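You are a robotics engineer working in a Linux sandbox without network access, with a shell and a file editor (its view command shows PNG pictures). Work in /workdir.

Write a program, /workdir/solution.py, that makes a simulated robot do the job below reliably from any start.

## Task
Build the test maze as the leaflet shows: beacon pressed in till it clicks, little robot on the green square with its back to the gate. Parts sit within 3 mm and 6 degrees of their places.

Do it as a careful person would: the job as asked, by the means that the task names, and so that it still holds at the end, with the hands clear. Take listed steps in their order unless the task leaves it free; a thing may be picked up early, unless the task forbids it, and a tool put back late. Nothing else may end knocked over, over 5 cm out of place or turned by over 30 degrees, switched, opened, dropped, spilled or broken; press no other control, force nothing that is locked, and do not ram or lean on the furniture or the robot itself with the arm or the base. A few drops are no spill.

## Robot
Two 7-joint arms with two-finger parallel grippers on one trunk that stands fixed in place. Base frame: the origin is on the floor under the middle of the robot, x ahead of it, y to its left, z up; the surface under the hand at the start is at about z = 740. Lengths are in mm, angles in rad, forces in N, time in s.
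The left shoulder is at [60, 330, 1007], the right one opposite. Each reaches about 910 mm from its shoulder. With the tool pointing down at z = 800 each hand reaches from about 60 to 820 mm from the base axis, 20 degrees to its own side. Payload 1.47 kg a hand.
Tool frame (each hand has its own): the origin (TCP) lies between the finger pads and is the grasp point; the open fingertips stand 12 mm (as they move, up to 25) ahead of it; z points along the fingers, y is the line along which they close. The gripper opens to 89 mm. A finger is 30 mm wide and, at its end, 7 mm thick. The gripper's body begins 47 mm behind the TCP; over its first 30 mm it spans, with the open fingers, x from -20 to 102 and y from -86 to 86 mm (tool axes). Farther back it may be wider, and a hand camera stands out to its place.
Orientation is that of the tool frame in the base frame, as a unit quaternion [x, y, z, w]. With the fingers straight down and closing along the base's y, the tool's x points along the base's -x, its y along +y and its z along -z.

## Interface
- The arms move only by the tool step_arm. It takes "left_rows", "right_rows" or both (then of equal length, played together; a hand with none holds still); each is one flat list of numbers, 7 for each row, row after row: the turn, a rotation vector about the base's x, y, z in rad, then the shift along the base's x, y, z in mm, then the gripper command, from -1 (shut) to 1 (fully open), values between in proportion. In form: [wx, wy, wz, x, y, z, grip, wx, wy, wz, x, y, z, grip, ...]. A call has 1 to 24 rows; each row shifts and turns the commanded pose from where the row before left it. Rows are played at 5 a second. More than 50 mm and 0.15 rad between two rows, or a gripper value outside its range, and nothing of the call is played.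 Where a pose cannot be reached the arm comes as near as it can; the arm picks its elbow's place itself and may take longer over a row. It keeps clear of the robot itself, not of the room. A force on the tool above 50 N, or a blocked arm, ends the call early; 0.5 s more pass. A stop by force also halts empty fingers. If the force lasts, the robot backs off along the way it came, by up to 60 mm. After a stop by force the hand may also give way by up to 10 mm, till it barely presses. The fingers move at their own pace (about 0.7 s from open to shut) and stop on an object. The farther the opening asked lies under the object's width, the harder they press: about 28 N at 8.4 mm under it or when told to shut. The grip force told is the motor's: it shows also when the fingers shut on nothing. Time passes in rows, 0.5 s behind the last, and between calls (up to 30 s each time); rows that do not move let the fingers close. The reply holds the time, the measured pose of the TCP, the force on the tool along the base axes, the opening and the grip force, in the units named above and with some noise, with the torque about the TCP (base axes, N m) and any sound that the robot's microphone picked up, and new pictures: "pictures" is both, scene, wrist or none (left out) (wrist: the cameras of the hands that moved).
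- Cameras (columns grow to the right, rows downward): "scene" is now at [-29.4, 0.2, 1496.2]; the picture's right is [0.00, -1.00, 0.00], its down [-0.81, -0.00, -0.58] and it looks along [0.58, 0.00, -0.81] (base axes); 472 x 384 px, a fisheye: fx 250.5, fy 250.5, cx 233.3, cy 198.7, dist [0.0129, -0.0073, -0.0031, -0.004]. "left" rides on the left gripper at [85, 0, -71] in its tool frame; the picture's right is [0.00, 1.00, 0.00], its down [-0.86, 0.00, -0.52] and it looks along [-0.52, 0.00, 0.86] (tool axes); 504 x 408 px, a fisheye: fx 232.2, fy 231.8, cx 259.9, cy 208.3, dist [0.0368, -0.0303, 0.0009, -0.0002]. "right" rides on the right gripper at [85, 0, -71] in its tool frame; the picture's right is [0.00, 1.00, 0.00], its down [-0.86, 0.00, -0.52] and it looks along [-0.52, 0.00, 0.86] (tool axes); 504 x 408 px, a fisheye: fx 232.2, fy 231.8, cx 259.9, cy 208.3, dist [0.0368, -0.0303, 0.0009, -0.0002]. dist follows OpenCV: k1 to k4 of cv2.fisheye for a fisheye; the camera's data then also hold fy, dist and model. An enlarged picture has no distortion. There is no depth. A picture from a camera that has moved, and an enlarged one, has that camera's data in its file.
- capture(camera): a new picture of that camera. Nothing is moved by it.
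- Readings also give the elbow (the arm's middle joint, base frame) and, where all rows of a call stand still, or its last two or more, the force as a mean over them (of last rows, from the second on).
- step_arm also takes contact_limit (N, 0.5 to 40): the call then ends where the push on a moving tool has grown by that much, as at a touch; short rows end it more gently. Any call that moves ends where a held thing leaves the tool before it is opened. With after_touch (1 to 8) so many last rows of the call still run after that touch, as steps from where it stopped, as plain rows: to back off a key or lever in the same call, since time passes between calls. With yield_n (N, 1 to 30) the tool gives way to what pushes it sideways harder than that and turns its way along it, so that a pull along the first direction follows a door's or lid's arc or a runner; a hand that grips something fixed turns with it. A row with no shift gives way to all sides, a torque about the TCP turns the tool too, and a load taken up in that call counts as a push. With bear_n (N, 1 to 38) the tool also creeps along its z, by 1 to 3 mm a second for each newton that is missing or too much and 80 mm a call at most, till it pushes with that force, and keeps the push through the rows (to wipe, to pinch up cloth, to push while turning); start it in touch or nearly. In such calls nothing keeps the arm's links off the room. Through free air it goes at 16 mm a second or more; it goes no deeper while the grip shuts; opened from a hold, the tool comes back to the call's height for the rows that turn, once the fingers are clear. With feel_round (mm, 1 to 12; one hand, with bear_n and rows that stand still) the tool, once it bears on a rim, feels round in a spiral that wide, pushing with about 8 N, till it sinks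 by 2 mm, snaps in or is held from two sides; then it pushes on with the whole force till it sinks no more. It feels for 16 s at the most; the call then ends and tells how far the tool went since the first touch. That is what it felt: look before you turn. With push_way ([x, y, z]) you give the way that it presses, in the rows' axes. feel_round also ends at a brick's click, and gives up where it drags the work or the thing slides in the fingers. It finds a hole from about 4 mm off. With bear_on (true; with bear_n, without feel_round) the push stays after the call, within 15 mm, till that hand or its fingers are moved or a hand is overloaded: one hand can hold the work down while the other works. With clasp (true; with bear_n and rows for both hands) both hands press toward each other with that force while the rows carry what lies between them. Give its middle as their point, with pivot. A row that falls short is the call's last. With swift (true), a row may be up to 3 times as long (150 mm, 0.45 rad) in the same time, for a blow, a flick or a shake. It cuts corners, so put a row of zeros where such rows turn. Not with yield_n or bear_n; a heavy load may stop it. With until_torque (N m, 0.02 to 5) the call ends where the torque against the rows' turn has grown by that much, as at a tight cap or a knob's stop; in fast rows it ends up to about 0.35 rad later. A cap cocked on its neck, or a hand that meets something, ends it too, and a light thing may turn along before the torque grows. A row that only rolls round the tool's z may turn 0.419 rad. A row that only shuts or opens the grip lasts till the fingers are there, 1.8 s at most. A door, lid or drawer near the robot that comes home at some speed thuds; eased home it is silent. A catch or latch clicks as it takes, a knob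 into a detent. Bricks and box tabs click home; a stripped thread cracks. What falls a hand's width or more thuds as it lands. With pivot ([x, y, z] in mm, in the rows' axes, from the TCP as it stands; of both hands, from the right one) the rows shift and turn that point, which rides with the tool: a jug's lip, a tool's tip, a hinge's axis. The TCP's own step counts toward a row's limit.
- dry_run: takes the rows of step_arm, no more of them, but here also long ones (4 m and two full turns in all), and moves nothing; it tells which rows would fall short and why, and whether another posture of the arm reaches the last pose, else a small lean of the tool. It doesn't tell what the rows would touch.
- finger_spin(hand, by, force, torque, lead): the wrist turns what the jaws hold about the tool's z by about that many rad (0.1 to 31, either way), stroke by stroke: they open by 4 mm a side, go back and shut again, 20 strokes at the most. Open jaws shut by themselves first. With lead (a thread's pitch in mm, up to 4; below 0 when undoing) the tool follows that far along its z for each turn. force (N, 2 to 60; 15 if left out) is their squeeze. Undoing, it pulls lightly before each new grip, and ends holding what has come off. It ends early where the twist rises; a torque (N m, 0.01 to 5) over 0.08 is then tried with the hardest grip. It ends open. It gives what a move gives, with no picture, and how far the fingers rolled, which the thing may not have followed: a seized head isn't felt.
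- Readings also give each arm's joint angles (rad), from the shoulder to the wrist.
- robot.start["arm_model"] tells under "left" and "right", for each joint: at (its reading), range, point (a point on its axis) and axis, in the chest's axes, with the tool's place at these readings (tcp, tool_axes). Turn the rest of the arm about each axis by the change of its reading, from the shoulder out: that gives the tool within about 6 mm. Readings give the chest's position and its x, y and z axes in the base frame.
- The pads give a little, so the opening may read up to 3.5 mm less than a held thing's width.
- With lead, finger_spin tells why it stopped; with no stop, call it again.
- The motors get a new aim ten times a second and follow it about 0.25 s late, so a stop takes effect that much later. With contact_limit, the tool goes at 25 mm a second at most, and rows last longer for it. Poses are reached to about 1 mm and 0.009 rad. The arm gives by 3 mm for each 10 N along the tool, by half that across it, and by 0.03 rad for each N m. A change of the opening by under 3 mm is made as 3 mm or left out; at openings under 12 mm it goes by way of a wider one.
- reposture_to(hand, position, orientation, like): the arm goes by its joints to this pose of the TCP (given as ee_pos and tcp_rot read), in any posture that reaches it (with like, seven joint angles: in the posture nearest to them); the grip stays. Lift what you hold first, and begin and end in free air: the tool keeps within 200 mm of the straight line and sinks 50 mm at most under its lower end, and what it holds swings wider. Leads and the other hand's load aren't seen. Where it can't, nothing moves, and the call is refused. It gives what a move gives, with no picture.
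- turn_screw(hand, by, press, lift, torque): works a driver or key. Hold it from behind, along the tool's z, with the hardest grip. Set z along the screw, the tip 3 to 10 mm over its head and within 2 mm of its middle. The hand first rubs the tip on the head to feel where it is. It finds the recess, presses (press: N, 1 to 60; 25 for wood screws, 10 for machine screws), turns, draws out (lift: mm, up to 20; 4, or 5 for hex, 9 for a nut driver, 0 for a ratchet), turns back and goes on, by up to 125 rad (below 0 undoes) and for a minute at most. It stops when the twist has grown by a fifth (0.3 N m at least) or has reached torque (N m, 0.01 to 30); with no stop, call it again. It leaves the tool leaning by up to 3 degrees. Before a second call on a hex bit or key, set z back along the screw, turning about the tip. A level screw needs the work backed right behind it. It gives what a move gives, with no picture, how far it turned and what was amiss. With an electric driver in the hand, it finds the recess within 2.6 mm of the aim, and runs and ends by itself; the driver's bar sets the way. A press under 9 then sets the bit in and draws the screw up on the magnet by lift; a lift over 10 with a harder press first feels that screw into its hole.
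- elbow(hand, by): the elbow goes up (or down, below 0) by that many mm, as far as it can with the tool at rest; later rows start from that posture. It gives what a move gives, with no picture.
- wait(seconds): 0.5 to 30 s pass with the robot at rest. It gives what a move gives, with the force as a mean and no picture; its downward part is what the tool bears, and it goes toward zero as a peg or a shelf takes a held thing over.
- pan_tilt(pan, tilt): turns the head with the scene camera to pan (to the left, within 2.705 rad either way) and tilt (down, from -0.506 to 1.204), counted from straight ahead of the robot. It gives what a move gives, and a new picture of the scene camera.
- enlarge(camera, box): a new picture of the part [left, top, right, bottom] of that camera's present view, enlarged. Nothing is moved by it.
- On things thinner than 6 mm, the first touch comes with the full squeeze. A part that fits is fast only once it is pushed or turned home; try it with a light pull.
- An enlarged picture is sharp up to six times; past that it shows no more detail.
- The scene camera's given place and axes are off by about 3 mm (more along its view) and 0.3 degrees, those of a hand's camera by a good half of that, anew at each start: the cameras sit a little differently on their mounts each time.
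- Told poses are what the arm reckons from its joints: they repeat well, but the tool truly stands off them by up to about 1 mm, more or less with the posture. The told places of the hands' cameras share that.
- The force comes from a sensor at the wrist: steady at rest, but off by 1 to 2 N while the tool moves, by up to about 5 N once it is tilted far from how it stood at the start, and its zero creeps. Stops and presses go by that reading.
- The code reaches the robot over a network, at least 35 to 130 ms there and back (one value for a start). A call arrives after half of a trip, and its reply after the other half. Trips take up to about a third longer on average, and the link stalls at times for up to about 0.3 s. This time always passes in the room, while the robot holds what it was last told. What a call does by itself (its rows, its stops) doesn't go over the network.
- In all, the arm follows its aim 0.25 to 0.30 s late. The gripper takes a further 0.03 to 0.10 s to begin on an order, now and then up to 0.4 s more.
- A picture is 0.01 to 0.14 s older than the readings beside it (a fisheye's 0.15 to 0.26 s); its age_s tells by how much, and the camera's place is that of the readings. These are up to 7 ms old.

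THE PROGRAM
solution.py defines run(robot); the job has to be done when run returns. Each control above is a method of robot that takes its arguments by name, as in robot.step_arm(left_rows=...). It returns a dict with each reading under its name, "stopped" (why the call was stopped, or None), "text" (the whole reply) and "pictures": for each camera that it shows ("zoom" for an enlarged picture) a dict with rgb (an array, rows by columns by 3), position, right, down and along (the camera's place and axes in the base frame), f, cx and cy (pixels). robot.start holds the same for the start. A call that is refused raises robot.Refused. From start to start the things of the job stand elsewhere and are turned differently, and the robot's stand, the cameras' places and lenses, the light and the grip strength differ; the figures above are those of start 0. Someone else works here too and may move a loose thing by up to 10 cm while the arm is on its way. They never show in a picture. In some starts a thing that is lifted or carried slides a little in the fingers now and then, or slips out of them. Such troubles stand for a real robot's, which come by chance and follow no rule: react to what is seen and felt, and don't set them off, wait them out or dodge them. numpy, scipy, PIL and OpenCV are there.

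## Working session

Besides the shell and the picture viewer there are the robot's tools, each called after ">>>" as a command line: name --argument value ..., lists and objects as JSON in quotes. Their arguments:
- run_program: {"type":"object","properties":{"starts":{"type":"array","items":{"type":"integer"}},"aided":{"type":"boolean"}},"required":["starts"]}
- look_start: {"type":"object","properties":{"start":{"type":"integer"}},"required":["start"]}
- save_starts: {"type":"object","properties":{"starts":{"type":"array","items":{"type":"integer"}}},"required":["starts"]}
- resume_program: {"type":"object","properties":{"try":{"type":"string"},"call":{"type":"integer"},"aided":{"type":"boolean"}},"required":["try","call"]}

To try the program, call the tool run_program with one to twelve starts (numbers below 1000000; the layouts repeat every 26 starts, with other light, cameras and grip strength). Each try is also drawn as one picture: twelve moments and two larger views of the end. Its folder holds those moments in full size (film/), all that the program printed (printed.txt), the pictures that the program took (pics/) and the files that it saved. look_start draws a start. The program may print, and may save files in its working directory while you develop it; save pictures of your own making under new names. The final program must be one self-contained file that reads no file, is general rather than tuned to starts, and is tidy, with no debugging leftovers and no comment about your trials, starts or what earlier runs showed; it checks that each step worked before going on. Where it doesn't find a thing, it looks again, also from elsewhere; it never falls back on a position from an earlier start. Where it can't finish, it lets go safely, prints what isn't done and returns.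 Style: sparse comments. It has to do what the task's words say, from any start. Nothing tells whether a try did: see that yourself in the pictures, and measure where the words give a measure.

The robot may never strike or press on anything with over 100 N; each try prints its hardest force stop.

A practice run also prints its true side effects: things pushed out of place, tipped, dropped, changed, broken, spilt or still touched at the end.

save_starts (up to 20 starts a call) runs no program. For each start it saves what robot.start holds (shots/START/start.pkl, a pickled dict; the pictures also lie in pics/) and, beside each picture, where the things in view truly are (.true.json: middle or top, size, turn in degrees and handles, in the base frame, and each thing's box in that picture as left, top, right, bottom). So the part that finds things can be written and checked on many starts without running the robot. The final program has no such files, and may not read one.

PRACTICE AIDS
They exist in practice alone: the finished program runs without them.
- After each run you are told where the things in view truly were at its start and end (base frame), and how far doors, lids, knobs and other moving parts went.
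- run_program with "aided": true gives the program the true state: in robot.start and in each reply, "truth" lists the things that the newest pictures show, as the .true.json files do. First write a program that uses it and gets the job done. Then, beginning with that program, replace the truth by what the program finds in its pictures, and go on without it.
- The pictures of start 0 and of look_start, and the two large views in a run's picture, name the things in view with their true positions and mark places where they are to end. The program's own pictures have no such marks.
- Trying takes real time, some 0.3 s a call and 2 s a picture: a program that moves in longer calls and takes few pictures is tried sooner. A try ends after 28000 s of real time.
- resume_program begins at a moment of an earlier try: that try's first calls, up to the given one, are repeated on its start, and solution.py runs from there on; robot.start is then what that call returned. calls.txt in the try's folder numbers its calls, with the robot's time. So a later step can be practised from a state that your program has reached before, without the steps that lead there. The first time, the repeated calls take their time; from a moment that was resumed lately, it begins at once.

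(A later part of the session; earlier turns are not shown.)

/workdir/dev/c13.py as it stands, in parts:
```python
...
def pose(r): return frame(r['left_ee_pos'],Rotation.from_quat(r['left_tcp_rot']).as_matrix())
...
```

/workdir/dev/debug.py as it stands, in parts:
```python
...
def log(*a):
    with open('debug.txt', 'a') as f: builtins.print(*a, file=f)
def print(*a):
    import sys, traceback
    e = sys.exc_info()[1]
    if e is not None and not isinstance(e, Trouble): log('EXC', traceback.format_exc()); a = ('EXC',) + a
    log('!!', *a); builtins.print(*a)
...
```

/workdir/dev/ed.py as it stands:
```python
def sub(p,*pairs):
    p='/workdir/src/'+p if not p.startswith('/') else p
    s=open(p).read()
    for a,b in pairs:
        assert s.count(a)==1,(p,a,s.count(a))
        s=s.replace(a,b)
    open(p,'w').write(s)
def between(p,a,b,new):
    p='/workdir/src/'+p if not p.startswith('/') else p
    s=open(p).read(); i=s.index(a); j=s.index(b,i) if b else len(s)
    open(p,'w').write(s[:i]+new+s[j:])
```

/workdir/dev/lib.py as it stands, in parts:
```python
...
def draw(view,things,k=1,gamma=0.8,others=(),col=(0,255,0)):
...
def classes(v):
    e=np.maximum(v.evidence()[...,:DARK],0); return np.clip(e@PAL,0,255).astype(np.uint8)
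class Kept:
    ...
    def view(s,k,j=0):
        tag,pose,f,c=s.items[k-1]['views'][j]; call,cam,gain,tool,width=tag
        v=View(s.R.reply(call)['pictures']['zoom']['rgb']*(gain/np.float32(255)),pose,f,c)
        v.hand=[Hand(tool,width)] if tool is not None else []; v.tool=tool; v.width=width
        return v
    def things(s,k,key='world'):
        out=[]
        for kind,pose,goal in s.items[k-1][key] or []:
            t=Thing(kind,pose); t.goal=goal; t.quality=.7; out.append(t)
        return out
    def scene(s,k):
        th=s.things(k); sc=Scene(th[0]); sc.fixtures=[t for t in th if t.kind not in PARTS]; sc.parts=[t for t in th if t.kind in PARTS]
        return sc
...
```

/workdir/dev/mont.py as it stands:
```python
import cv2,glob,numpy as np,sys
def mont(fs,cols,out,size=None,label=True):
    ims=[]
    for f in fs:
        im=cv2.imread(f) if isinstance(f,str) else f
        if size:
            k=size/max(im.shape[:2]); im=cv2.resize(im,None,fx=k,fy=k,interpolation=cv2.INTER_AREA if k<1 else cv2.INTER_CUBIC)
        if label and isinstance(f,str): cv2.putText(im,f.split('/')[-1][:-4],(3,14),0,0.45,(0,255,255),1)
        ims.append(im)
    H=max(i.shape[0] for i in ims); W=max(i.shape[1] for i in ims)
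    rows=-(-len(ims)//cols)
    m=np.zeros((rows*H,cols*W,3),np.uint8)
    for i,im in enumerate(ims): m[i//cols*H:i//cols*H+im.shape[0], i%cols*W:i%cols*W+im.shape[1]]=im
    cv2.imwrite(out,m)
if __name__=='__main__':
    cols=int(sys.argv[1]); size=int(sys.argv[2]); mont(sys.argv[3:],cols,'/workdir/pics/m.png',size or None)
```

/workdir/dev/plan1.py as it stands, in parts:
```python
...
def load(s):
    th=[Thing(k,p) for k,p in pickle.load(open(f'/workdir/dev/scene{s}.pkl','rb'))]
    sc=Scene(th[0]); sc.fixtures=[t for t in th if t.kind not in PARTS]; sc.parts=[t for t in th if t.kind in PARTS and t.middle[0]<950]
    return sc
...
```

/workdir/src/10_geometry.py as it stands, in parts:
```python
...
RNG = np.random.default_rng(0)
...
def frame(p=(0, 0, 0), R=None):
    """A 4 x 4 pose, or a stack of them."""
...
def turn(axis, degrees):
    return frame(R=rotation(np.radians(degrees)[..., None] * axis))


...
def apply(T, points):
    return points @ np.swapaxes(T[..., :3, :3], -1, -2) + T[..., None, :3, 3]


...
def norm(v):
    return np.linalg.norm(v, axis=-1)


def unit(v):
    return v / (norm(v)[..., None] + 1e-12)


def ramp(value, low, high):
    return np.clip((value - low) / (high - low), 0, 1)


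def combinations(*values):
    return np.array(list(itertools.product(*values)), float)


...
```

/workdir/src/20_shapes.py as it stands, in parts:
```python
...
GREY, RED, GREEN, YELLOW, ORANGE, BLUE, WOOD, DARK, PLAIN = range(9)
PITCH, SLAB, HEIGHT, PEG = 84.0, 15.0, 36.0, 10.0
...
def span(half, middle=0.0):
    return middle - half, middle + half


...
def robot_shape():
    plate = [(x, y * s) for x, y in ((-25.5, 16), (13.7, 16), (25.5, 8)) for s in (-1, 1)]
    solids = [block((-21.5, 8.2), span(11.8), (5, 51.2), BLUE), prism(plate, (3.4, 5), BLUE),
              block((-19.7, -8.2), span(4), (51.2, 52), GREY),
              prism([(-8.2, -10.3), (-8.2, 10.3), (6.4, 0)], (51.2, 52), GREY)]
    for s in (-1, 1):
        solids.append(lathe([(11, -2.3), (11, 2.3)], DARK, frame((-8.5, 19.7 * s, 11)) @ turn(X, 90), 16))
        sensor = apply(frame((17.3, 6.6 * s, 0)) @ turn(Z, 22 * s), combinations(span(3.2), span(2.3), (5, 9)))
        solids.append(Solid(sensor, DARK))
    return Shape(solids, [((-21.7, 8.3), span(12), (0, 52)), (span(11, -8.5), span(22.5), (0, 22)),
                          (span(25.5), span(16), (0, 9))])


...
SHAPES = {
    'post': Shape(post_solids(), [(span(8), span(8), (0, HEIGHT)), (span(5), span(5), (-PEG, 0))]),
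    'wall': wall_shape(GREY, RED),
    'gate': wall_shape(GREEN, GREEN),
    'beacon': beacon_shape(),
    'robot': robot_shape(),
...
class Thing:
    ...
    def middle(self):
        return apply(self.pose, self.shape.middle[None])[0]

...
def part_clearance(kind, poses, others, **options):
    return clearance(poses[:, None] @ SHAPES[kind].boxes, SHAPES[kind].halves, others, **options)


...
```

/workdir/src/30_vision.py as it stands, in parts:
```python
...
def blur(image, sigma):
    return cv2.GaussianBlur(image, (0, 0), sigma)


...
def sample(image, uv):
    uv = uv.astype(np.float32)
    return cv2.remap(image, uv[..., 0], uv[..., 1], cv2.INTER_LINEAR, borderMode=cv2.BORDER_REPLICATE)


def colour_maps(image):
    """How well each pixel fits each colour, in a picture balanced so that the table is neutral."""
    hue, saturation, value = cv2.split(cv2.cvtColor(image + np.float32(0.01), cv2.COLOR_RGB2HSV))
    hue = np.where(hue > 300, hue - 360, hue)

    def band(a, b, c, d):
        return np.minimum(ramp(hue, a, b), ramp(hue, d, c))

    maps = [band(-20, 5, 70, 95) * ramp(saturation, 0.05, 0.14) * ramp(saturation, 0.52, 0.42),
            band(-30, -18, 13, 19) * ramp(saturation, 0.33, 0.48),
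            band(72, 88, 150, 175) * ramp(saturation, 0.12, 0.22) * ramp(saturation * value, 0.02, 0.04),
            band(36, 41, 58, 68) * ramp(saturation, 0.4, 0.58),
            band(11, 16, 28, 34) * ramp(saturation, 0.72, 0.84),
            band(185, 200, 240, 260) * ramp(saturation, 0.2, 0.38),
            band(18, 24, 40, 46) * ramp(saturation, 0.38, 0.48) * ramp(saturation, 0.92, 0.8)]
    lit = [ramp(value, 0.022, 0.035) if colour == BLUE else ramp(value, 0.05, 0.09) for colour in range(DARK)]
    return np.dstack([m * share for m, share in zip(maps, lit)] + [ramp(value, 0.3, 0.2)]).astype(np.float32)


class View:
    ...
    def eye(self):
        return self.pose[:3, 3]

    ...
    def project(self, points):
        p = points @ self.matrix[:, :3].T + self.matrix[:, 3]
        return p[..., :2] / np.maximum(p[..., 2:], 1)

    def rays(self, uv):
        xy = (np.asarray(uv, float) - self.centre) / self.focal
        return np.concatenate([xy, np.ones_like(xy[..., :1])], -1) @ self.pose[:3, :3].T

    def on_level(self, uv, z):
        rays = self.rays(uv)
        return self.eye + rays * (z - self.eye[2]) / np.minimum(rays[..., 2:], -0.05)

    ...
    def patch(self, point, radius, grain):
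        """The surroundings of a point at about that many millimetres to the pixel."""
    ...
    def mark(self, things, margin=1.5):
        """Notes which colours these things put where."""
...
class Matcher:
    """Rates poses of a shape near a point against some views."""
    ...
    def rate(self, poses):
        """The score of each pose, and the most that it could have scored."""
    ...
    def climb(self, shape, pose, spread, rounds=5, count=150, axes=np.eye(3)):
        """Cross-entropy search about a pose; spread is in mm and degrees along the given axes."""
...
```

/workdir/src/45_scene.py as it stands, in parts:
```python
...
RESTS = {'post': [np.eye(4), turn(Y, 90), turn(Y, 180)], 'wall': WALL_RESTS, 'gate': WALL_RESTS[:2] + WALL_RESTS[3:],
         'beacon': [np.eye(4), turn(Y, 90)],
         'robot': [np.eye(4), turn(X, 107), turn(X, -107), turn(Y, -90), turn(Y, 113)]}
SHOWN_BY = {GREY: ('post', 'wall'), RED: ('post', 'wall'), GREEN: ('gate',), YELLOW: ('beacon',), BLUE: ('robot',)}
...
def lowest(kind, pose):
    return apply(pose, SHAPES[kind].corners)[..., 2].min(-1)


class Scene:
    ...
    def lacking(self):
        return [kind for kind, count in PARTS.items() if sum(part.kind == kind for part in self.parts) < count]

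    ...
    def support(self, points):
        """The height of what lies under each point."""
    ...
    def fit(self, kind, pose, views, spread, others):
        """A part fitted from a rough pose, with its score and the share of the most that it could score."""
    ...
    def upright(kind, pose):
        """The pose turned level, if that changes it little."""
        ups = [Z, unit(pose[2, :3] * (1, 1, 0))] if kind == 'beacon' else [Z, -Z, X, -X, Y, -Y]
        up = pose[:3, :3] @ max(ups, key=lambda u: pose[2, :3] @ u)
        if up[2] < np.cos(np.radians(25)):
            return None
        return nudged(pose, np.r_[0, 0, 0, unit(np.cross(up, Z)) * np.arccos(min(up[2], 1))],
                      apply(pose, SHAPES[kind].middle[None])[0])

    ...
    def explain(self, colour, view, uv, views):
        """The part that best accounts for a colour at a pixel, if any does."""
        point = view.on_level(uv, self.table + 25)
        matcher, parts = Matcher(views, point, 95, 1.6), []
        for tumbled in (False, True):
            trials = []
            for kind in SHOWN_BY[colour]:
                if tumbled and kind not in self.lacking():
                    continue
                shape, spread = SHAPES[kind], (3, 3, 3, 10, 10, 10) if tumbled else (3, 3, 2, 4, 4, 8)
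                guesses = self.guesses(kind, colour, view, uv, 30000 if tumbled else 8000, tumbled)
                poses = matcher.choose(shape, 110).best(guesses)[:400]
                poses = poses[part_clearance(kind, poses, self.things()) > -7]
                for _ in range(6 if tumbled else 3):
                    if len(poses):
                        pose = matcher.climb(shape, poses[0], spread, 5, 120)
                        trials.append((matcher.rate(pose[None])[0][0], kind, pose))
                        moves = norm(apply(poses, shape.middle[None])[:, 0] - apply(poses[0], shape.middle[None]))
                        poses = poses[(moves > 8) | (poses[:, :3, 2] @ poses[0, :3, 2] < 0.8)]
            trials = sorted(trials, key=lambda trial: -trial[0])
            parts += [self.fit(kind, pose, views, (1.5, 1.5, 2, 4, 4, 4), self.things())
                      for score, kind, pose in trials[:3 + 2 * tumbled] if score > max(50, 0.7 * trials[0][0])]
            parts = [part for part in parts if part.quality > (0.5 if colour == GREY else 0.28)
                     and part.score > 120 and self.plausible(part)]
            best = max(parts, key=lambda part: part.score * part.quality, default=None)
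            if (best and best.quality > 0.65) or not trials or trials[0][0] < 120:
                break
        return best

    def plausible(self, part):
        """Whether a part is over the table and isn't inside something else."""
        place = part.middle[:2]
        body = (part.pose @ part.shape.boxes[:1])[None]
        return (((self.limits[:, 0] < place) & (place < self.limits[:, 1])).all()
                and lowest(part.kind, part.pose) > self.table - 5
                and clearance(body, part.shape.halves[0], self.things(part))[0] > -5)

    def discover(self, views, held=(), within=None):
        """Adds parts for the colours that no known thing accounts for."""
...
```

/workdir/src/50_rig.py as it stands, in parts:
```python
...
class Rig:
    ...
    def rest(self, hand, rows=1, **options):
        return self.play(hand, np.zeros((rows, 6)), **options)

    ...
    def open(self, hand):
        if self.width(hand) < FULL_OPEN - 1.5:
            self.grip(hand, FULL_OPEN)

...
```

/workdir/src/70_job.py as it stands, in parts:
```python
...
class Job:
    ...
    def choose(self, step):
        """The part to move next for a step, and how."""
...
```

```bash
cd /workdir && python3 - <<'E'
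import cv2,glob,numpy as np
out={}
for f in sorted(glob.glob('shots/????/pics/000_scene.png')):
    s=int(f.split('/')[1]); out[s]=[int(np.median(cv2.imread(f.replace('scene',c)))) for c in ('scene','left','right')]
print(sorted(out.items(),key=lambda x:x[1][0]))
E
```

```text
[(7808, [42, 34, 36]), (2608, [46, 34, 35]), (7811, [50, 62, 63]), (2603, [55, 70, 64]), (7833, [58, 62, 61]), (5201, [61, 63, 60]), (5227, [62, 64, 72]), (2601, [65, 70, 70]), (7801, [66, 69, 61]), (5228, [67, 94, 72]), (7804, [68, 59, 75]), (7826, [69, 91, 92]), (7835, [71, 90, 122]), (5202, [72, 83, 88]), (5206, [72, 108, 103]), (2611, [73, 88, 87]), (2652, [73, 100, 113]), (5230, [73, 83, 82]), (7800, [75, 99, 90]), (7809, [75, 76, 87]), (5211, [76, 83, 90]), (2604, [77, 94, 93]), (2730, [77, 68, 93]), (5204, [77, 77, 89]), (2610, [78, 94, 96]), (7802, [78, 101, 97]), (7806, [78, 79, 88]), (7807, [78, 105, 93]), (2606, [79, 83, 113]), (2607, [79, 99, 99]), (7803, [79, 77, 70]), (7805, [79, 93, 85]), (5231, [80, 97, 79]), (7812, [80, 78, 95]), (5210, [81, 97, 101]), (2609, [82, 92, 75]), (5232, [82, 107, 99]), (5212, [83, 99, 99]), (5209, [84, 86, 99]), (7834, [84, 120, 106]), (2782, [86, 108, 109]), (5233, [87, 113, 99]), (2600, [88, 80, 112]), (5208, [88, 111, 115]), (7810, [88, 77, 81]), (2605, [89, 114, 99]), (7836, [89, 75, 82]), (2678, [90, 89, 106]), (5200, [90, 102, 140]), (5229, [90, 88, 86]), (2756, [91, 126, 114]), (2612, [93, 73, 89]), (5203, [93, 120, 93]), (2626, [94, 84, 116]), (2602, [95, 109, 125]), (5207, [95, 105, 106]), (5205, [98, 122, 88]), (7838, [99, 109, 132]), (7837, [110, 84, 96]), (2704, [123, 72, 105])]
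```

```bash
cd /workdir && export OMP_NUM_THREADS=1 && grep -n "MOVE robot at \[291, -72, 764\]" -A32 runs/026_start80/debug.txt | cut -c1-170; cd runs/026_start80; ls | grep -E 'k(19[0-9]|20[0-9])' | tr '\n' ' '; cd ../..; python3 dev/mont.py 4 490 runs/026_start80/k{204,205,207,208,209,218,221,233}*.jpg
```

```text
558:MOVE robot at [291, -72, 764] 90 [('left', 24, 0, 1.6)] 1025.5
559-   [k201 inspect c637]
560-  seen [ 0.51  0.96 -0.09] [ 0.02 -0.01  1.97] 0.42
561-  descend False [ 0.01 -0.07  0.1 ]
562-   [k203 inspect c640]
563-  seen [ 0.83  0.12 -0.24] [0.02 0.   2.62] 0.35
564-  descend False [-0.27 -0.02  0.55]
565-  grip 24.0 [ 2.6 -0.7  2.2]
566-  by joints
567-  fits [(0.3, 0.35), (15.0, 0.35), (31.4, 0.19), (15.8, 0.42), (18.5, 0.3), (16.8, 0.38)]
568-  load [-11.29   0.1    9.71] [-0.29 -1.29 -0.12] 0.42
569-   [k204 load c650]
570-  board [-0.02  0.83 -0.7 ] [ 0.16  0.08 -0.01] 0.77 0.76
571-   [k205 aim c650]
572- aim [-13.63   0.85 -76.34] [ 0.01  1.37 -0.29]
573-  descend False [0.3  0.07 0.22]
574-  fits [(0.8, 0.61), (1.9, 0.43), (1.9, 0.44), (1.9, 0.43), (1.9, 0.42), (1.9, 0.42)]
575-  load [ 0.19  0.17 -0.19] [-0.34  0.64 -0.1 ] 0.61
576-   [k206 load c654]
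577-  board [-0.16 -0.08  0.23] [-0.09  0.09  0.03] 0.81 0.81
578-   [k207 aim c654]
579- aim [-0.5   0.07 -0.19] [-0.3  -0.55 -0.26]
580- seat 3 [-0.07  0.49  2.14] [0.1 2.2 0.9] True
581-  release 5.0 34.0
582-  board [-0.43 -0.3   0.04] [-0.02  0.03 -0.08] 0.77 0.77
583-   [k208 placed c661]
584- placed robot [-1.05  0.16  0.85] 2.3 2.4 0.51 0.57
585-MOVE gate at [712, -222, 757] 0 [('right', 10, 0, 4.8)] 1069.7
586-   [k210 inspect c667]
587-  seen [-0.2   0.2  -0.01] [-0.03  0.01 -0.23] 0.73
588-  descend False [ 0.07 -0.21  0.17]
589-   [k212 inspect c670]
590-  seen [-0.12  0.13  0.24] [ 0.    0.04 -0.07] 0.84
k190_inspect.jpg k192_inspect.jpg k193_review.jpg k193_review1.jpg k193_review2.jpg k193_review3.jpg k195_inspect.jpg k197_inspect.jpg k199_inspect.jpg k201_inspect.jpg k203_inspect.jpg k204_load.jpg k205_aim.jpg k206_load.jpg k207_aim.jpg k208_placed.jpg [ WARN:0@0.026] global loadsave.cpp:275 findDecoder imread_('runs/026_start80/k209*.jpg'): can't open/read file: check file path/integrity
Traceback (most recent call last):
  File "/workdir/dev/mont.py", line 16, in <module>
    cols=int(sys.argv[1]); size=int(sys.argv[2]); mont(sys.argv[3:],cols,'/workdir/pics/m.png',size or None)
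                                                  ~~~~^^^^^^^^^^^^^^^^^^^^^^^^^^^^^^^^^^^^^^^^^^^^^^^^^^^^^^
  File "/workdir/dev/mont.py", line 7, in mont
    k=size/max(im.shape[:2]); im=cv2.resize(im,None,fx=k,fy=k,interpolation=cv2.INTER_AREA if k<1 else cv2.INTER_CUBIC)
               ^^^^^^^^
AttributeError: 'NoneType' object has no attribute 'shape'
```

View /workdir/pics/m.png

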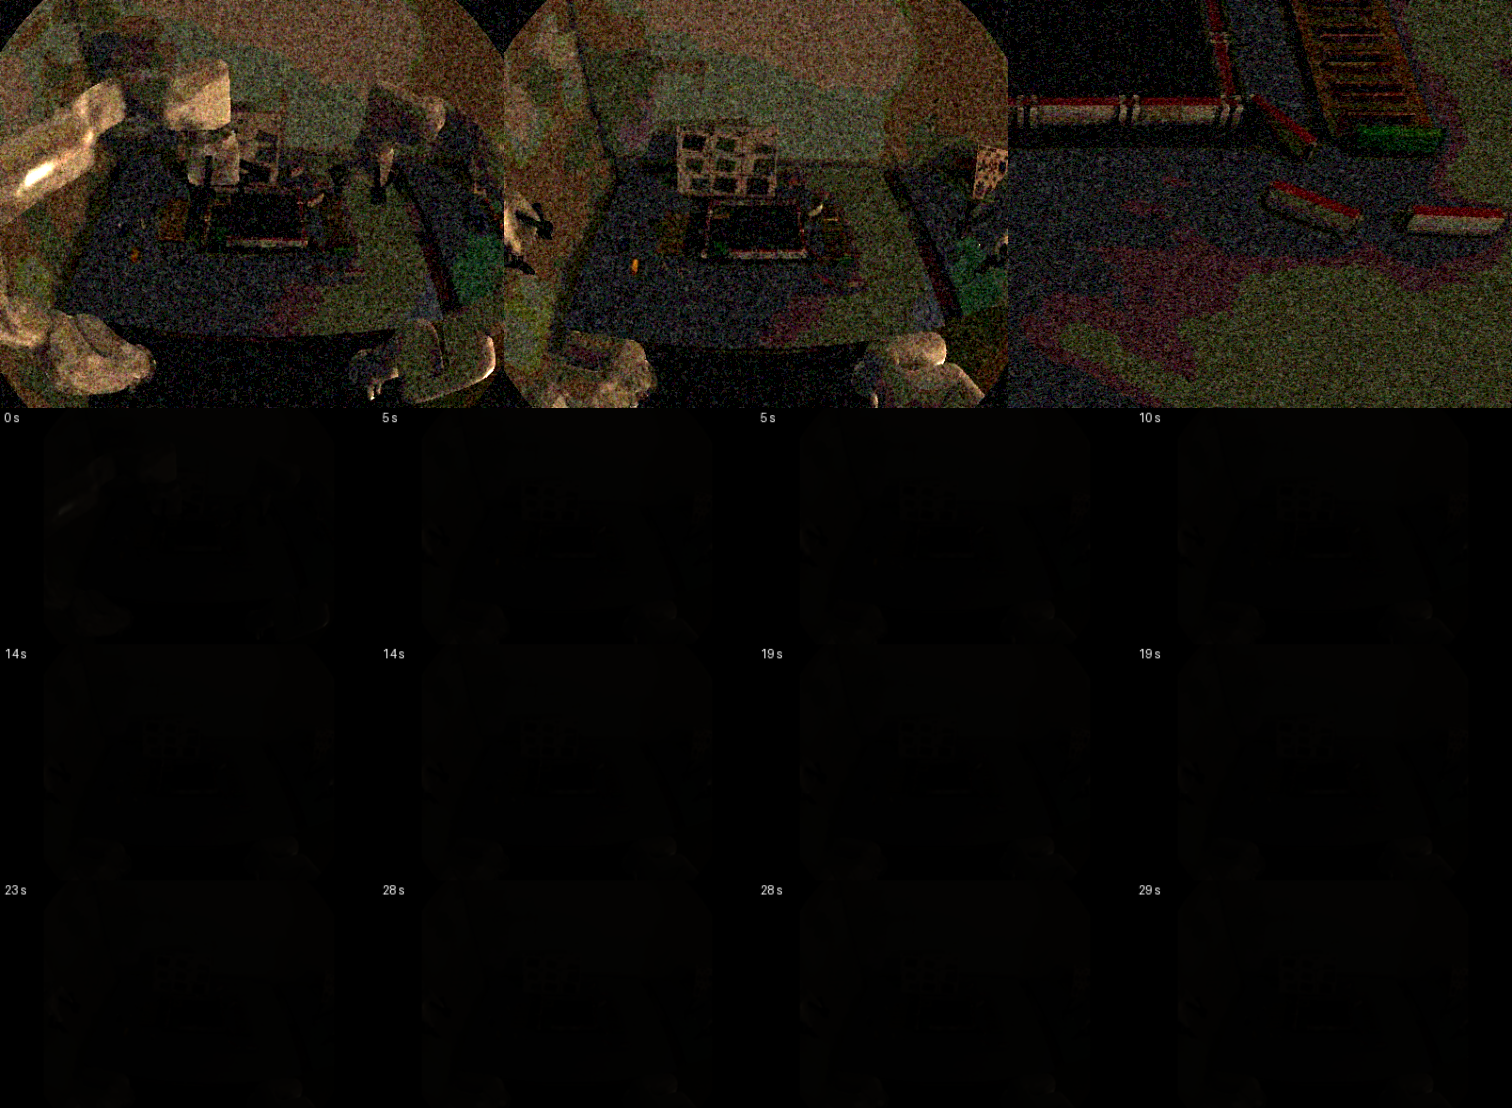

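```bash
cd /workdir && python3 dev/mont.py 4 490 runs/026_start80/k{201,203,204,206,208,218,221,233}_*.jpg; python3 - <<'E'
import pickle
L=pickle.load(open('/workdir/runs/026_start80/log.pkl','rb'))
for name in ('little robot','green gate'):
  last=None
  for i,l in enumerate(L):
    if isinstance(l[2],dict):
        for t in l[2].get('truth') or []:
            if t['name']==name:
                c=(tuple(t['centre']),t['yaw'],t['tilt'])
                if c!=last: print(name,i,c); last=c
E
```

```text
little robot 0 ((338.0, 115.0, 766.0), 171.0, 0)
little robot 514 ((337.0, 116.0, 863.0), 171.0, 0)
little robot 516 ((291.0, -71.0, 765.0), 159.0, 95)
little robot 517 ((292.0, -71.0, 764.0), 159.0, 95)
little robot 644 ((291.0, -71.0, 764.0), 161.0, 95)
little robot 645 ((291.0, -71.0, 863.0), 161.0, 95)
little robot 646 ((584.0, 266.0, 930.0), -174.0, 54)
little robot 647 ((533.0, 125.0, 862.0), 90.0, 5)
little robot 648 ((533.0, 125.0, 863.0), 90.0, 5)
little robot 651 ((518.0, 126.0, 862.0), 90.0, 6)
little robot 652 ((518.0, 126.0, 786.0), 90.0, 6)
little robot 655 ((517.0, 126.0, 786.0), 90.0, 6)
little robot 656 ((518.0, 126.0, 783.0), 90.0, 6)
little robot 657 ((514.0, 126.0, 781.0), 90.0, 0)
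little robot 688 ((514.0, 127.0, 781.0), 90.0, 0)
little robot 689 ((514.0, 126.0, 781.0), 90.0, 1)
little robot 690 ((514.0, 127.0, 781.0), 90.0, 0)
little robot 723 ((514.0, 126.0, 781.0), 89.0, 0)
little robot 724 ((514.0, 127.0, 863.0), 89.0, 0)
little robot 726 ((531.0, 133.0, 862.0), -49.0, 0)
little robot 727 ((534.0, 126.0, 863.0), -90.0, 0)
little robot 730 ((533.0, 126.0, 863.0), -90.0, 0)
little robot 731 ((532.0, 126.0, 785.0), -90.0, 0)
little robot 734 ((532.0, 126.0, 786.0), -90.0, 0)
little robot 735 ((533.0, 125.0, 781.0), -90.0, 0)
green gate 0 ((711.0, -221.0, 758.0), -8.0, 0)
green gate 674 ((711.0, -222.0, 758.0), -8.0, 0)
green gate 675 ((711.0, -221.0, 854.0), -7.0, 0)
green gate 677 ((489.0, 126.0, 855.0), 90.0, 0)
green gate 680 ((490.0, 126.0, 855.0), 90.0, 1)
green gate 681 ((490.0, 125.0, 814.0), 90.0, 1)
green gate 685 ((490.0, 126.0, 804.0), 90.0, 0)
green gate 687 ((490.0, 126.0, 800.0), 90.0, 0)
green gate 689 ((490.0, 126.0, 785.0), 90.0, 2)
green gate 690 ((490.0, 126.0, 785.0), 90.0, 3)
green gate 724 ((371.0, 131.0, 745.0), 48.0, 90)
```

View /workdir/pics/m.png

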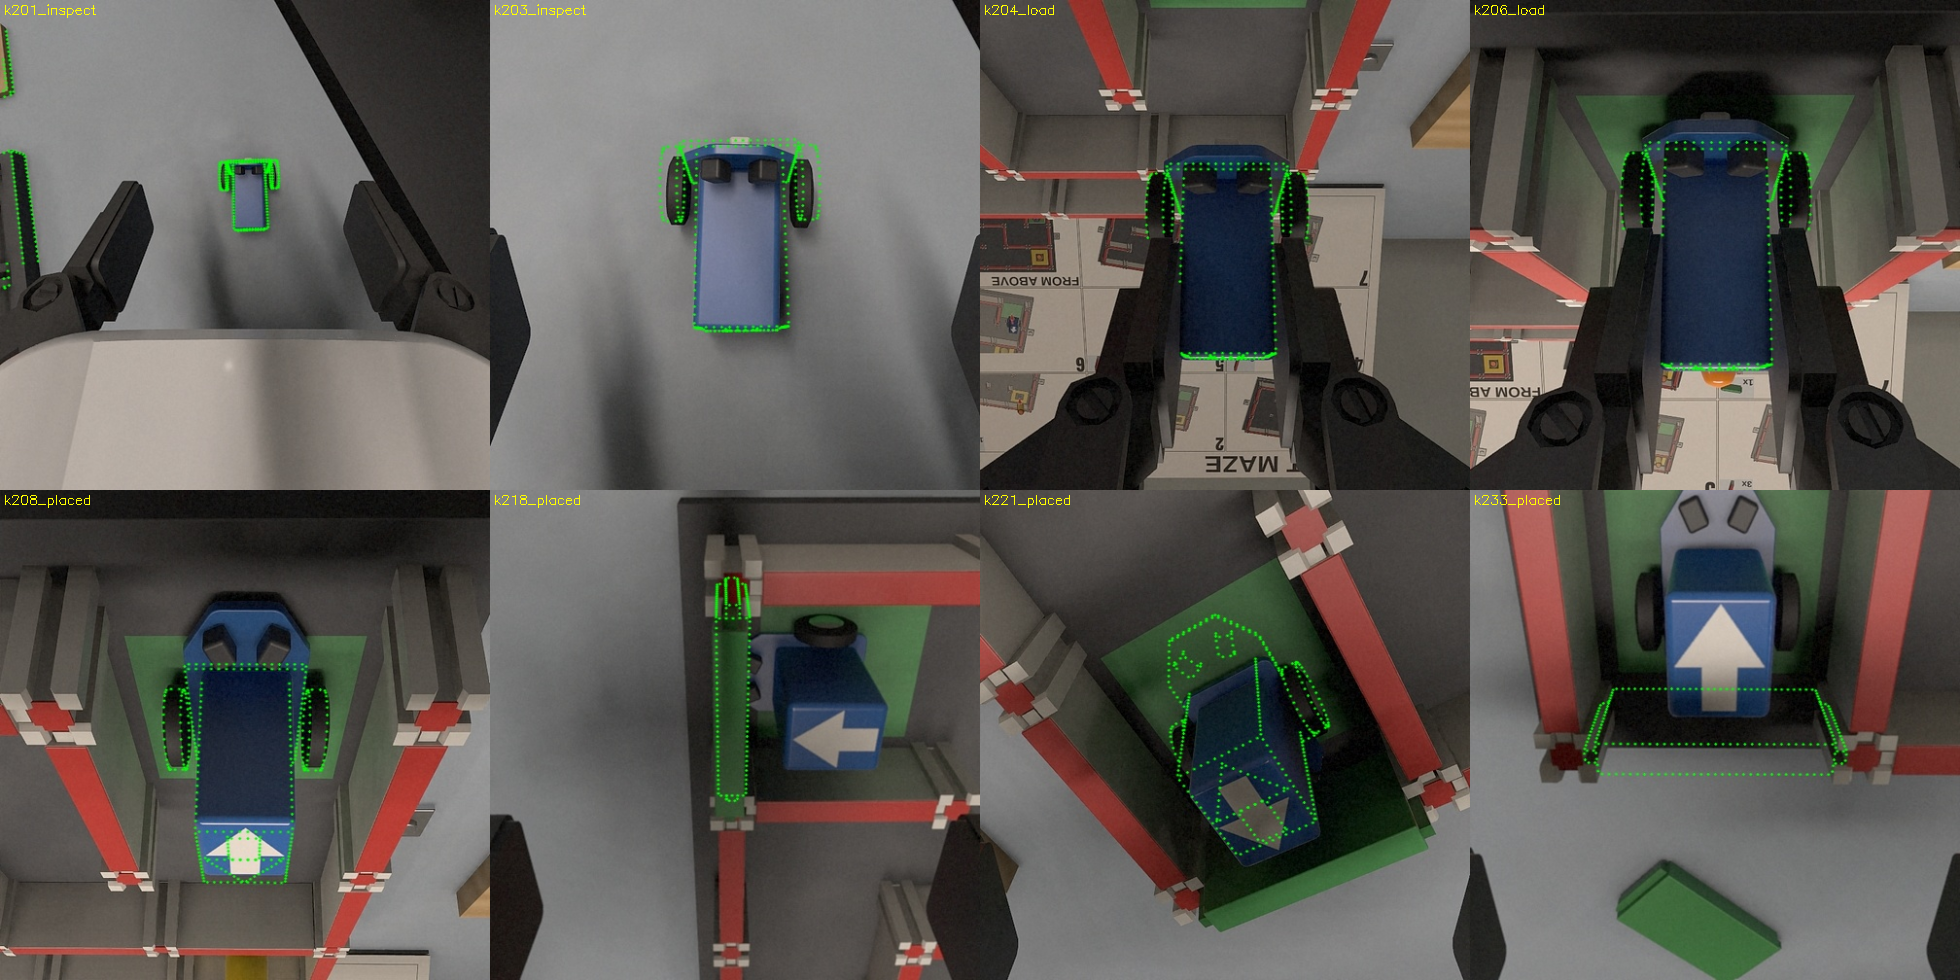

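```bash
cd /workdir && export OMP_NUM_THREADS=1 && cat > /tmp/e.py <<'E'
exec(open('/workdir/dev/ed.py').read())
sub('45_scene.py',("turn(X, 107), turn(X, -107), turn(Y, -90), turn(Y, 113)]}","turn(X, 109), turn(X, -109), turn(Y, -95), turn(Y, 110.5)]}"),
("""        ups = [Z, unit(pose[2, :3] * (1, 1, 0))] if kind == 'beacon' else [Z, -Z, X, -X, Y, -Y]
""","""        ups = {'beacon': [Z, unit(pose[2, :3] * (1, 1, 0))], 'robot': [rest[2, :3] for rest in RESTS['robot']]}
        ups = ups.get(kind, [Z, -Z, X, -X, Y, -Y])
"""))
E
python3 /tmp/e.py; cat > /tmp/a.py <<'E'
exec(open('/workdir/dev/lib.py').read())
K=Kept('026_start80')
for k,it in enumerate(K.items,1):
    if it['name']=='before' and 516<it['call']<645:
        sc=K.scene(k); sc.parts=[p for p in sc.parts if p.kind!='robot']; v=K.view(k)
        t=time.time(); f=sc.discover([v],(),lambda p:norm(p[:2]-(291,-71))<80)
        print(k,it['call'],[(str(p),p.pose[2,:3].round(2),round(float(p.quality),2)) for p in f],'%.1f'%(time.time()-t))
E
python3 /tmp/a.py
```

```text
166 521 [('robot at [298, -72, 772]', array([-0.52,  0.02,  0.85]), 0.35)] 1.0
168 522 [] 0.1
171 532 [('robot at [293, -71, 765]', array([0., 0., 1.]), 0.29)] 0.7
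173 536 [('robot at [290, -77, 756]', array([-0.94,  0.  , -0.35]), 0.35)] 0.7
175 540 [('robot at [293, -71, 765]', array([0., 0., 1.]), 0.34)] 0.8
177 544 [('robot at [291, -72, 765]', array([-0., -0.,  1.]), 0.34)] 0.8
179 548 [('robot at [292, -70, 765]', array([-0.,  0.,  1.]), 0.35)] 0.9
181 551 [('robot at [292, -70, 765]', array([0., 0., 1.]), 0.29)] 0.7
183 556 [('robot at [290, -78, 756]', array([-0.94, -0.  , -0.35]), 0.43)] 0.7
185 563 [('robot at [290, -70, 765]', array([-0.,  0.,  1.]), 0.31)] 1.4
189 613 [] 0.8
191 614 [('robot at [285, -66, 762]', array([-0.23, -0.97,  0.07]), 0.3)] 0.7
194 625 [('robot at [294, -69, 765]', array([-1.  , -0.04,  0.02]), 0.36)] 0.6
196 628 [('robot at [290, -77, 756]', array([-0.94, -0.  , -0.35]), 0.36)] 0.7
198 633 [('robot at [292, -71, 765]', array([-0., -0.,  1.]), 0.31)] 0.9
200 637 [('robot at [292, -72, 765]', array([-0.,  0.,  1.]), 0.32)] 0.8
202 640 [('robot at [292, -70, 765]', array([-0.,  0.,  1.]), 0.29)] 0.5
```

```bash
cd /workdir && export OMP_NUM_THREADS=1 && cat > /tmp/a.py <<'E'
exec(open('/workdir/dev/lib.py').read())
K=Kept('026_start80'); ims=[]
for k in (166,171,175,183,200,202):
    sc=K.scene(k); sc.parts=[p for p in sc.parts if p.kind!='robot']; v=K.view(k); v.mark(sc.things()+v.hand)
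    res=[]
    for yaw in range(0,360,15):
        pose=turn(Z,yaw)@turn(Y,-95); pose[:3,3]=(291,-71,764)-apply(pose,SHAPES['robot'].middle[None])[0]
        m=Matcher([v],np.array([291,-71,764.]),60,.9).choose(SHAPES['robot'],200,pose); s,mo=m.rate(pose[None]); res.append((s[0]/mo[0],yaw,pose))
    _,yaw,pose=max(res,key=lambda r:r[0])
    a=sc.fit('robot',pose,[v],(2,2,1,2,2,6),sc.things())
    print(k,yaw,a,a.pose[2,:3],'%.2f %.0f'%(a.quality,a.score))
    p=v.patch(a.middle,42,0.1); kk=330/p.size[0]
    print('   hsv',cv2.cvtColor(sample(blur(v.image,1),v.project(apply(a.pose,np.array([[8.2,0,20],[8.2,0,40],[8.2,8,45.]])))[None]),cv2.COLOR_RGB2HSV)[0].round(2).tolist())
    cv2.imwrite(f'/tmp/r{k}.png',np.hstack([draw(p,[a],kk,0.7),cv2.resize(classes(p),None,fx=kk,fy=kk)])); ims.append(f'/tmp/r{k}.png')
os.system('python3 dev/mont.py 3 660 '+' '.join(ims[:6]))
E
python3 /tmp/a.py
```

```text
166 240 robot at [292, -72, 763] [ 1.   -0.   -0.09] 0.76 1299
   hsv [[220.2100067138672, 0.550000011920929, 0.4300000071525574], [222.4600067138672, 0.47999998927116394, 0.44999998807907104], [222.9499969482422, 0.44999998807907104, 0.46000000834465027]]
171 255 robot at [292, -72, 763] [ 1.   -0.   -0.09] 0.52 1412
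   hsv [[229.05999755859375, 0.28999999165534973, 0.36000001430511475], [227.5500030517578, 0.33000001311302185, 0.38999998569488525], [224.7899932861328, 0.3400000035762787, 0.4000000059604645]]
175 255 robot at [292, -71, 763] [ 1.   -0.   -0.09] 0.53 1322
   hsv [[227.27999877929688, 0.28999999165534973, 0.4099999964237213], [227.5, 0.3400000035762787, 0.4099999964237213], [225.32000732421875, 0.3499999940395355, 0.41999998688697815]]
183 255 robot at [292, -71, 763] [ 1.   -0.   -0.09] 0.47 1275
   hsv [[229.88999938964844, 0.2800000011920929, 0.41999998688697815], [225.55999755859375, 0.3400000035762787, 0.41999998688697815], [226.39999389648438, 0.33000001311302185, 0.41999998688697815]]
200 255 robot at [292, -71, 763] [ 1.   -0.   -0.09] 0.54 1374
   hsv [[227.52000427246094, 0.2800000011920929, 0.3700000047683716], [226.30999755859375, 0.36000001430511475, 0.3799999952316284], [226.39999389648438, 0.3700000047683716, 0.3799999952316284]]
202 255 robot at [292, -71, 763] [ 1.   -0.   -0.09] 0.55 1419
   hsv [[230.16000366210938, 0.27000001072883606, 0.4300000071525574], [226.64999389648438, 0.33000001311302185, 0.46000000834465027], [228.6199951171875, 0.33000001311302185, 0.46000000834465027]]
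```

View /workdir/pics/m.png

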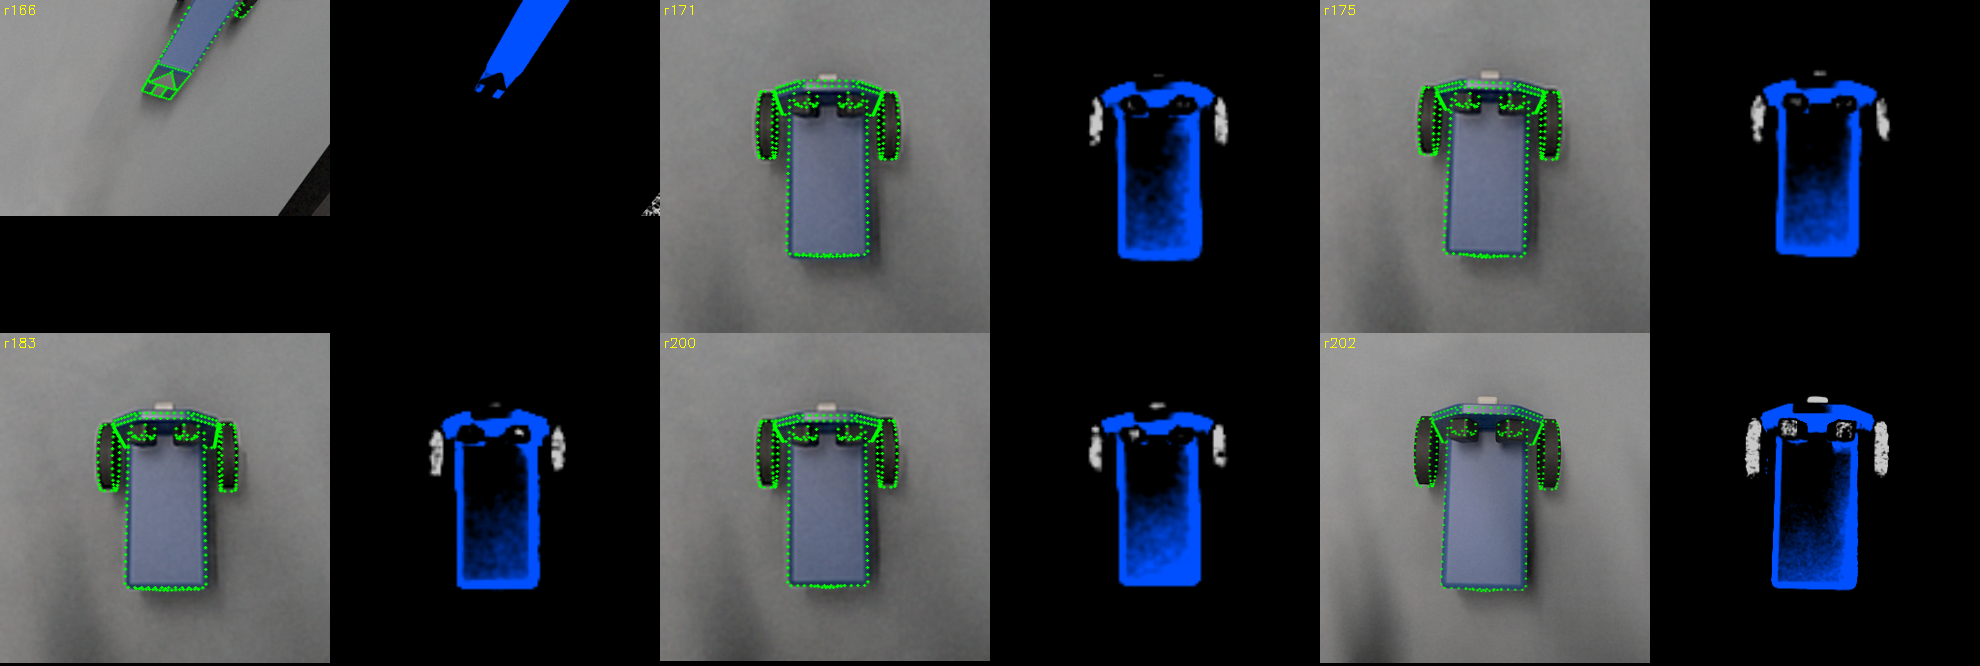

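```bash
cd /workdir && export OMP_NUM_THREADS=1 && cat > /tmp/e.py <<'E'
exec(open('/workdir/dev/ed.py').read())
sub('30_vision.py',("band(185, 200, 240, 260) * ramp(saturation, 0.2, 0.38)","band(185, 200, 240, 260) * ramp(saturation, 0.13, 0.25)"))
sub('20_shapes.py',("combinations(span(3.2), span(2.3), (5, 9))","combinations(span(3.2), span(2.3), (5, 11))"))
sub('45_scene.py',("""                for _ in range(6 if tumbled else 3):
""","""                for _ in range(6 if tumbled or kind == 'robot' else 3):
"""),
("""                        poses = poses[(moves > 8) | (poses[:, :3, 2] @ poses[0, :3, 2] < 0.8)]
""","""                        alike = (poses[:, :3, :3] * poses[0, :3, :3]).sum(1)[:, 0 if kind == 'robot' else 2:].min(1)
                        poses = poses[(moves > 8) | (alike < 0.8)]
"""))
E
python3 /tmp/e.py; cat > /tmp/a.py <<'E'
exec(open('/workdir/dev/lib.py').read())
K=Kept('026_start80')
for k,it in enumerate(K.items,1):
    if it['name']=='before' and 516<it['call']<645:
        sc=K.scene(k); sc.parts=[p for p in sc.parts if p.kind!='robot']; v=K.view(k)
        t=time.time(); f=sc.discover([v],(),lambda p:norm(p[:2]-(291,-71))<80)
        print(k,it['call'],[(str(p),p.pose[2,:3].round(2),round(float(p.quality),2)) for p in f],'%.1f'%(time.time()-t))
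E
python3 /tmp/a.py; cat dev/detect.py
```

```text
166 521 [('robot at [293, -73, 765]', array([-0., -0.,  1.]), 0.3)] 1.0
168 522 [] 0.1
171 532 [('robot at [292, -69, 765]', array([-0., -0.,  1.]), 0.4)] 0.9
173 536 [('robot at [293, -63, 770]', array([-0.96, -0.11,  0.26]), 0.41)] 1.0
175 540 [('robot at [293, -71, 765]', array([0., 0., 1.]), 0.4)] 0.9
177 544 [('robot at [292, -69, 765]', array([-0.,  0.,  1.]), 0.39)] 0.8
179 548 [('robot at [292, -70, 765]', array([-0.,  0.,  1.]), 0.39)] 1.0
181 551 [('robot at [291, -70, 765]', array([ 0., -0.,  1.]), 0.35)] 0.8
183 556 [('robot at [292, -74, 765]', array([-0.,  0.,  1.]), 0.42)] 0.9
185 563 [('robot at [291, -71, 765]', array([-0., -0.,  1.]), 0.33)] 1.4
189 613 [('robot at [292, -63, 774]', array([0.49, 0.22, 0.85]), 0.37)] 0.9
191 614 [('robot at [295, -74, 765]', array([-0., -0.,  1.]), 0.29)] 0.9
194 625 [('robot at [292, -74, 765]', array([-0.,  0.,  1.]), 0.43)] 0.9
196 628 [('robot at [290, -72, 765]', array([-0.,  0.,  1.]), 0.34)] 0.7
198 633 [('robot at [294, -64, 772]', array([-0.52,  0.04,  0.85]), 0.43)] 0.9
200 637 [('robot at [291, -70, 765]', array([ 0., -0.,  1.]), 0.37)] 0.8
202 640 [('robot at [291, -71, 765]', array([-0., -0.,  1.]), 0.37)] 0.8
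exec(open('/workdir/dev/lib.py').read())
for s in map(int,sys.argv[1:]):
    ms,B=stored(s); t=time.time()
    sc=Scene(Thing('board',B)); sc.find_edges(ms[0]); sc.find_fixtures(ms); t1=time.time()-t
    sc.discover(ms)
    print(s,'t %.1f %.1f'%(t1,time.time()-t),sc.limits[1],[(f.kind[:4],*(f.pose[:2,3]-B[:2,3]).round().tolist(),round(float(heading(f.pose)),1)) for f in sc.fixtures[1:]])
    left=list(sc.parts); errs=[]
    for tr in truth_of(s):
        kind,c,yaw,tilt=truthpose(tr)
        if kind not in PARTS: continue
        near=[p for p in left if p.kind==kind and norm(p.middle-c)<15]
        if not near: print('   MISSING',kind,c,yaw,tilt); continue
        p=min(near,key=lambda p:norm(p.middle-c)); left.remove(p)
        e=p.middle-c; dl=lean(p.pose)-tilt
        errs.append(e)
        if norm(e)>3 or abs(dl)>3 or p.quality<.5: print('   off',kind,c,e.round(1),'lean',lean(p.pose).round(1),tilt,'q %.2f'%p.quality)
    for p in left: print('   EXTRA',p,lean(p.pose).round(),'q %.2f'%p.quality)
    pickle.dump([(t.kind,t.pose) for t in sc.things()],open(f'/workdir/dev/scene{s}.pkl','wb'))
    if len(sys.argv)==2:
        cv2.imwrite('/workdir/pics/a.png',draw(ms[0],sc.things()))
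        cv2.imwrite('/workdir/pics/b.png',np.hstack([draw(m,sc.things()) for m in ms[1:]]))
```

```bash
cd /workdir && export OMP_NUM_THREADS=1 && cat > /tmp/e.py <<'E'
exec(open('/workdir/dev/ed.py').read())
between('45_scene.py',"    def guesses(self","    def fit(self",
'''    def guesses(self, kind, colour, view, uv, count, rests):
        """Poses of a part that put a spot of this colour on a pixel: in these rests, or else lying anyhow."""
        shape = SHAPES[kind]
        raised = RNG.choice([0, 6, SLAB], count, p=[0.4, 0.2, 0.4]).astype(float)
        if rests:
            odds = np.where(np.arange(len(rests)) < 2, 4, 1)
            poses = turn(Z, RNG.uniform(0, 360, count)) @ RNG.choice(rests, count, p=odds / odds.sum())
        else:
            poses = frame(R=Rotation.from_quat(RNG.standard_normal((count, 4))).as_matrix())
            raised += RNG.uniform(-HEIGHT, HEIGHT, count).clip(0) * (raised == SLAB)
        spots = shape.spots[shape.spots[:, 7] == colour]
        spots = spots[RNG.choice(len(spots), count, p=spots[:, 6] / spots[:, 6].sum())]
        offsets, normals = ((poses[:, :3, :3] @ spots[:, k:k + 3, None])[..., 0] for k in (0, 3))
        ray, heights = view.rays(uv), offsets[:, 2] - lowest(kind, poses)
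        poses[:, :3, 3] = view.eye + ray * ((self.table + raised + heights - view.eye[2]) / ray[2])[:, None] - offsets
        under = self.support(apply(poses, shape.middle[None])[:, 0]) - self.table
        return poses[(normals @ ray < 0.2) & np.where(under > 0, raised >= under - 2, raised <= (0 if rests else 6))]

    def improved(self, kind, guesses, matcher, count, spread):
        """The best few different guesses, each improved, with their scores."""
        shape, trials = SHAPES[kind], []
        poses = matcher.choose(shape, 110).best(guesses)[:400]
        poses = poses[part_clearance(kind, poses, self.things()) > -7]
        while len(poses) and len(trials) < count:
            pose = matcher.climb(shape, poses[0], spread, 5, 120)
            trials.append((matcher.rate(pose[None])[0][0], kind, pose))
            moves = norm(apply(poses, shape.middle[None])[:, 0] - apply(poses[0], shape.middle[None]))
            alike = (poses[:, :3, :3] * poses[0, :3, :3]).sum(1)[:, 0 if kind == 'robot' else 2:].min(1)
            poses = poses[(moves > 8) | (alike < 0.8)]
        return trials

''')
between('45_scene.py',"    def explain(self","    def plausible(",
'''    def explain(self, colour, view, uv, views):
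        """The part that best accounts for a colour at a pixel, if any does."""
        matcher, parts = Matcher(views, view.on_level(uv, self.table + 25), 95, 1.6), []

        def search(kinds, count, few, rests):
            spread, trials = (3, 3, 2, 4, 4, 8) if rests else (3, 3, 3, 10, 10, 10), []
            for kind in kinds:
                guesses = self.guesses(kind, colour, view, uv, count, rests and RESTS[kind][rests])
                trials += self.improved(kind, guesses, matcher, few, spread)
            trials.sort(key=lambda trial: -trial[0])
            for score, kind, pose in trials[:few]:
                if score > max(50, 0.7 * trials[0][0]):
                    part = self.fit(kind, pose, views, (1.5, 1.5, 2, 4, 4, 4), self.things())
                    if part.quality > (0.5 if colour == GREY else 0.28) and part.score > 120 and self.plausible(part):
                        parts.append(part)
            return trials[0][0] if trials else 0

        def best():
            return max(parts, key=lambda part: part.score * part.quality, default=None)

        # The little robot hides much of itself, so each of its rests gets its own search.
        if colour == BLUE:
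            promise = max(search(['robot'], 5000, 2, slice(i, i + 1)) for i in range(len(RESTS['robot'])))
        else:
            promise = search(SHOWN_BY[colour], 8000, 3, slice(None))
        if promise > 120 and not (parts and best().quality > 0.65):
            search([kind for kind in SHOWN_BY[colour] if kind in self.lacking()], 30000, 5, None)
        return best()

''')
E
python3 /tmp/e.py; python3 /tmp/a.py; ls dev/sv*
```

```text
166 521 [('robot at [294, -68, 756]', array([-0.94,  0.  , -0.35]), 0.48)] 1.4
168 522 [] 0.1
171 532 [('robot at [291, -71, 763]', array([ 1.  ,  0.  , -0.09]), 0.7)] 0.9
173 536 [('robot at [292, -72, 763]', array([ 1.  , -0.  , -0.09]), 0.69)] 0.9
175 540 [('robot at [292, -71, 763]', array([ 1.  , -0.  , -0.09]), 0.72)] 0.9
177 544 [('robot at [292, -72, 763]', array([ 1.  , -0.  , -0.09]), 0.73)] 1.0
179 548 [('robot at [292, -71, 763]', array([ 1.  , -0.  , -0.09]), 0.72)] 0.9
181 551 [('robot at [292, -71, 763]', array([ 1.  , -0.  , -0.09]), 0.73)] 0.7
183 556 [('robot at [292, -72, 763]', array([ 1.  , -0.  , -0.09]), 0.66)] 0.9
185 563 [('robot at [292, -70, 763]', array([ 1.  , -0.  , -0.09]), 0.77)] 0.8
189 613 [('robot at [293, -71, 762]', array([ 1.  , -0.  , -0.09]), 0.7)] 1.0
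191 614 [('robot at [293, -72, 762]', array([ 1.  ,  0.  , -0.09]), 0.65)] 0.9
194 625 [('robot at [292, -72, 763]', array([ 1.  , -0.  , -0.09]), 0.66)] 0.8
196 628 [('robot at [289, -77, 755]', array([-0.94, -0.  , -0.35]), 0.54)] 1.4
198 633 [('robot at [292, -71, 763]', array([ 1.  ,  0.  , -0.09]), 0.76)] 0.9
200 637 [('robot at [292, -71, 763]', array([ 1.  , -0.  , -0.09]), 0.7)] 0.8
202 640 [('robot at [292, -71, 763]', array([ 1.  , -0.  , -0.09]), 0.73)] 0.8
dev/sv0.pkl
dev/sv1.pkl
dev/sv10.pkl
dev/sv11.pkl
dev/sv12.pkl
dev/sv2.pkl
dev/sv3.pkl
dev/sv4.pkl
dev/sv5.pkl
dev/sv6.pkl
dev/sv7.pkl
dev/sv8.pkl
dev/sv9.pkl
```

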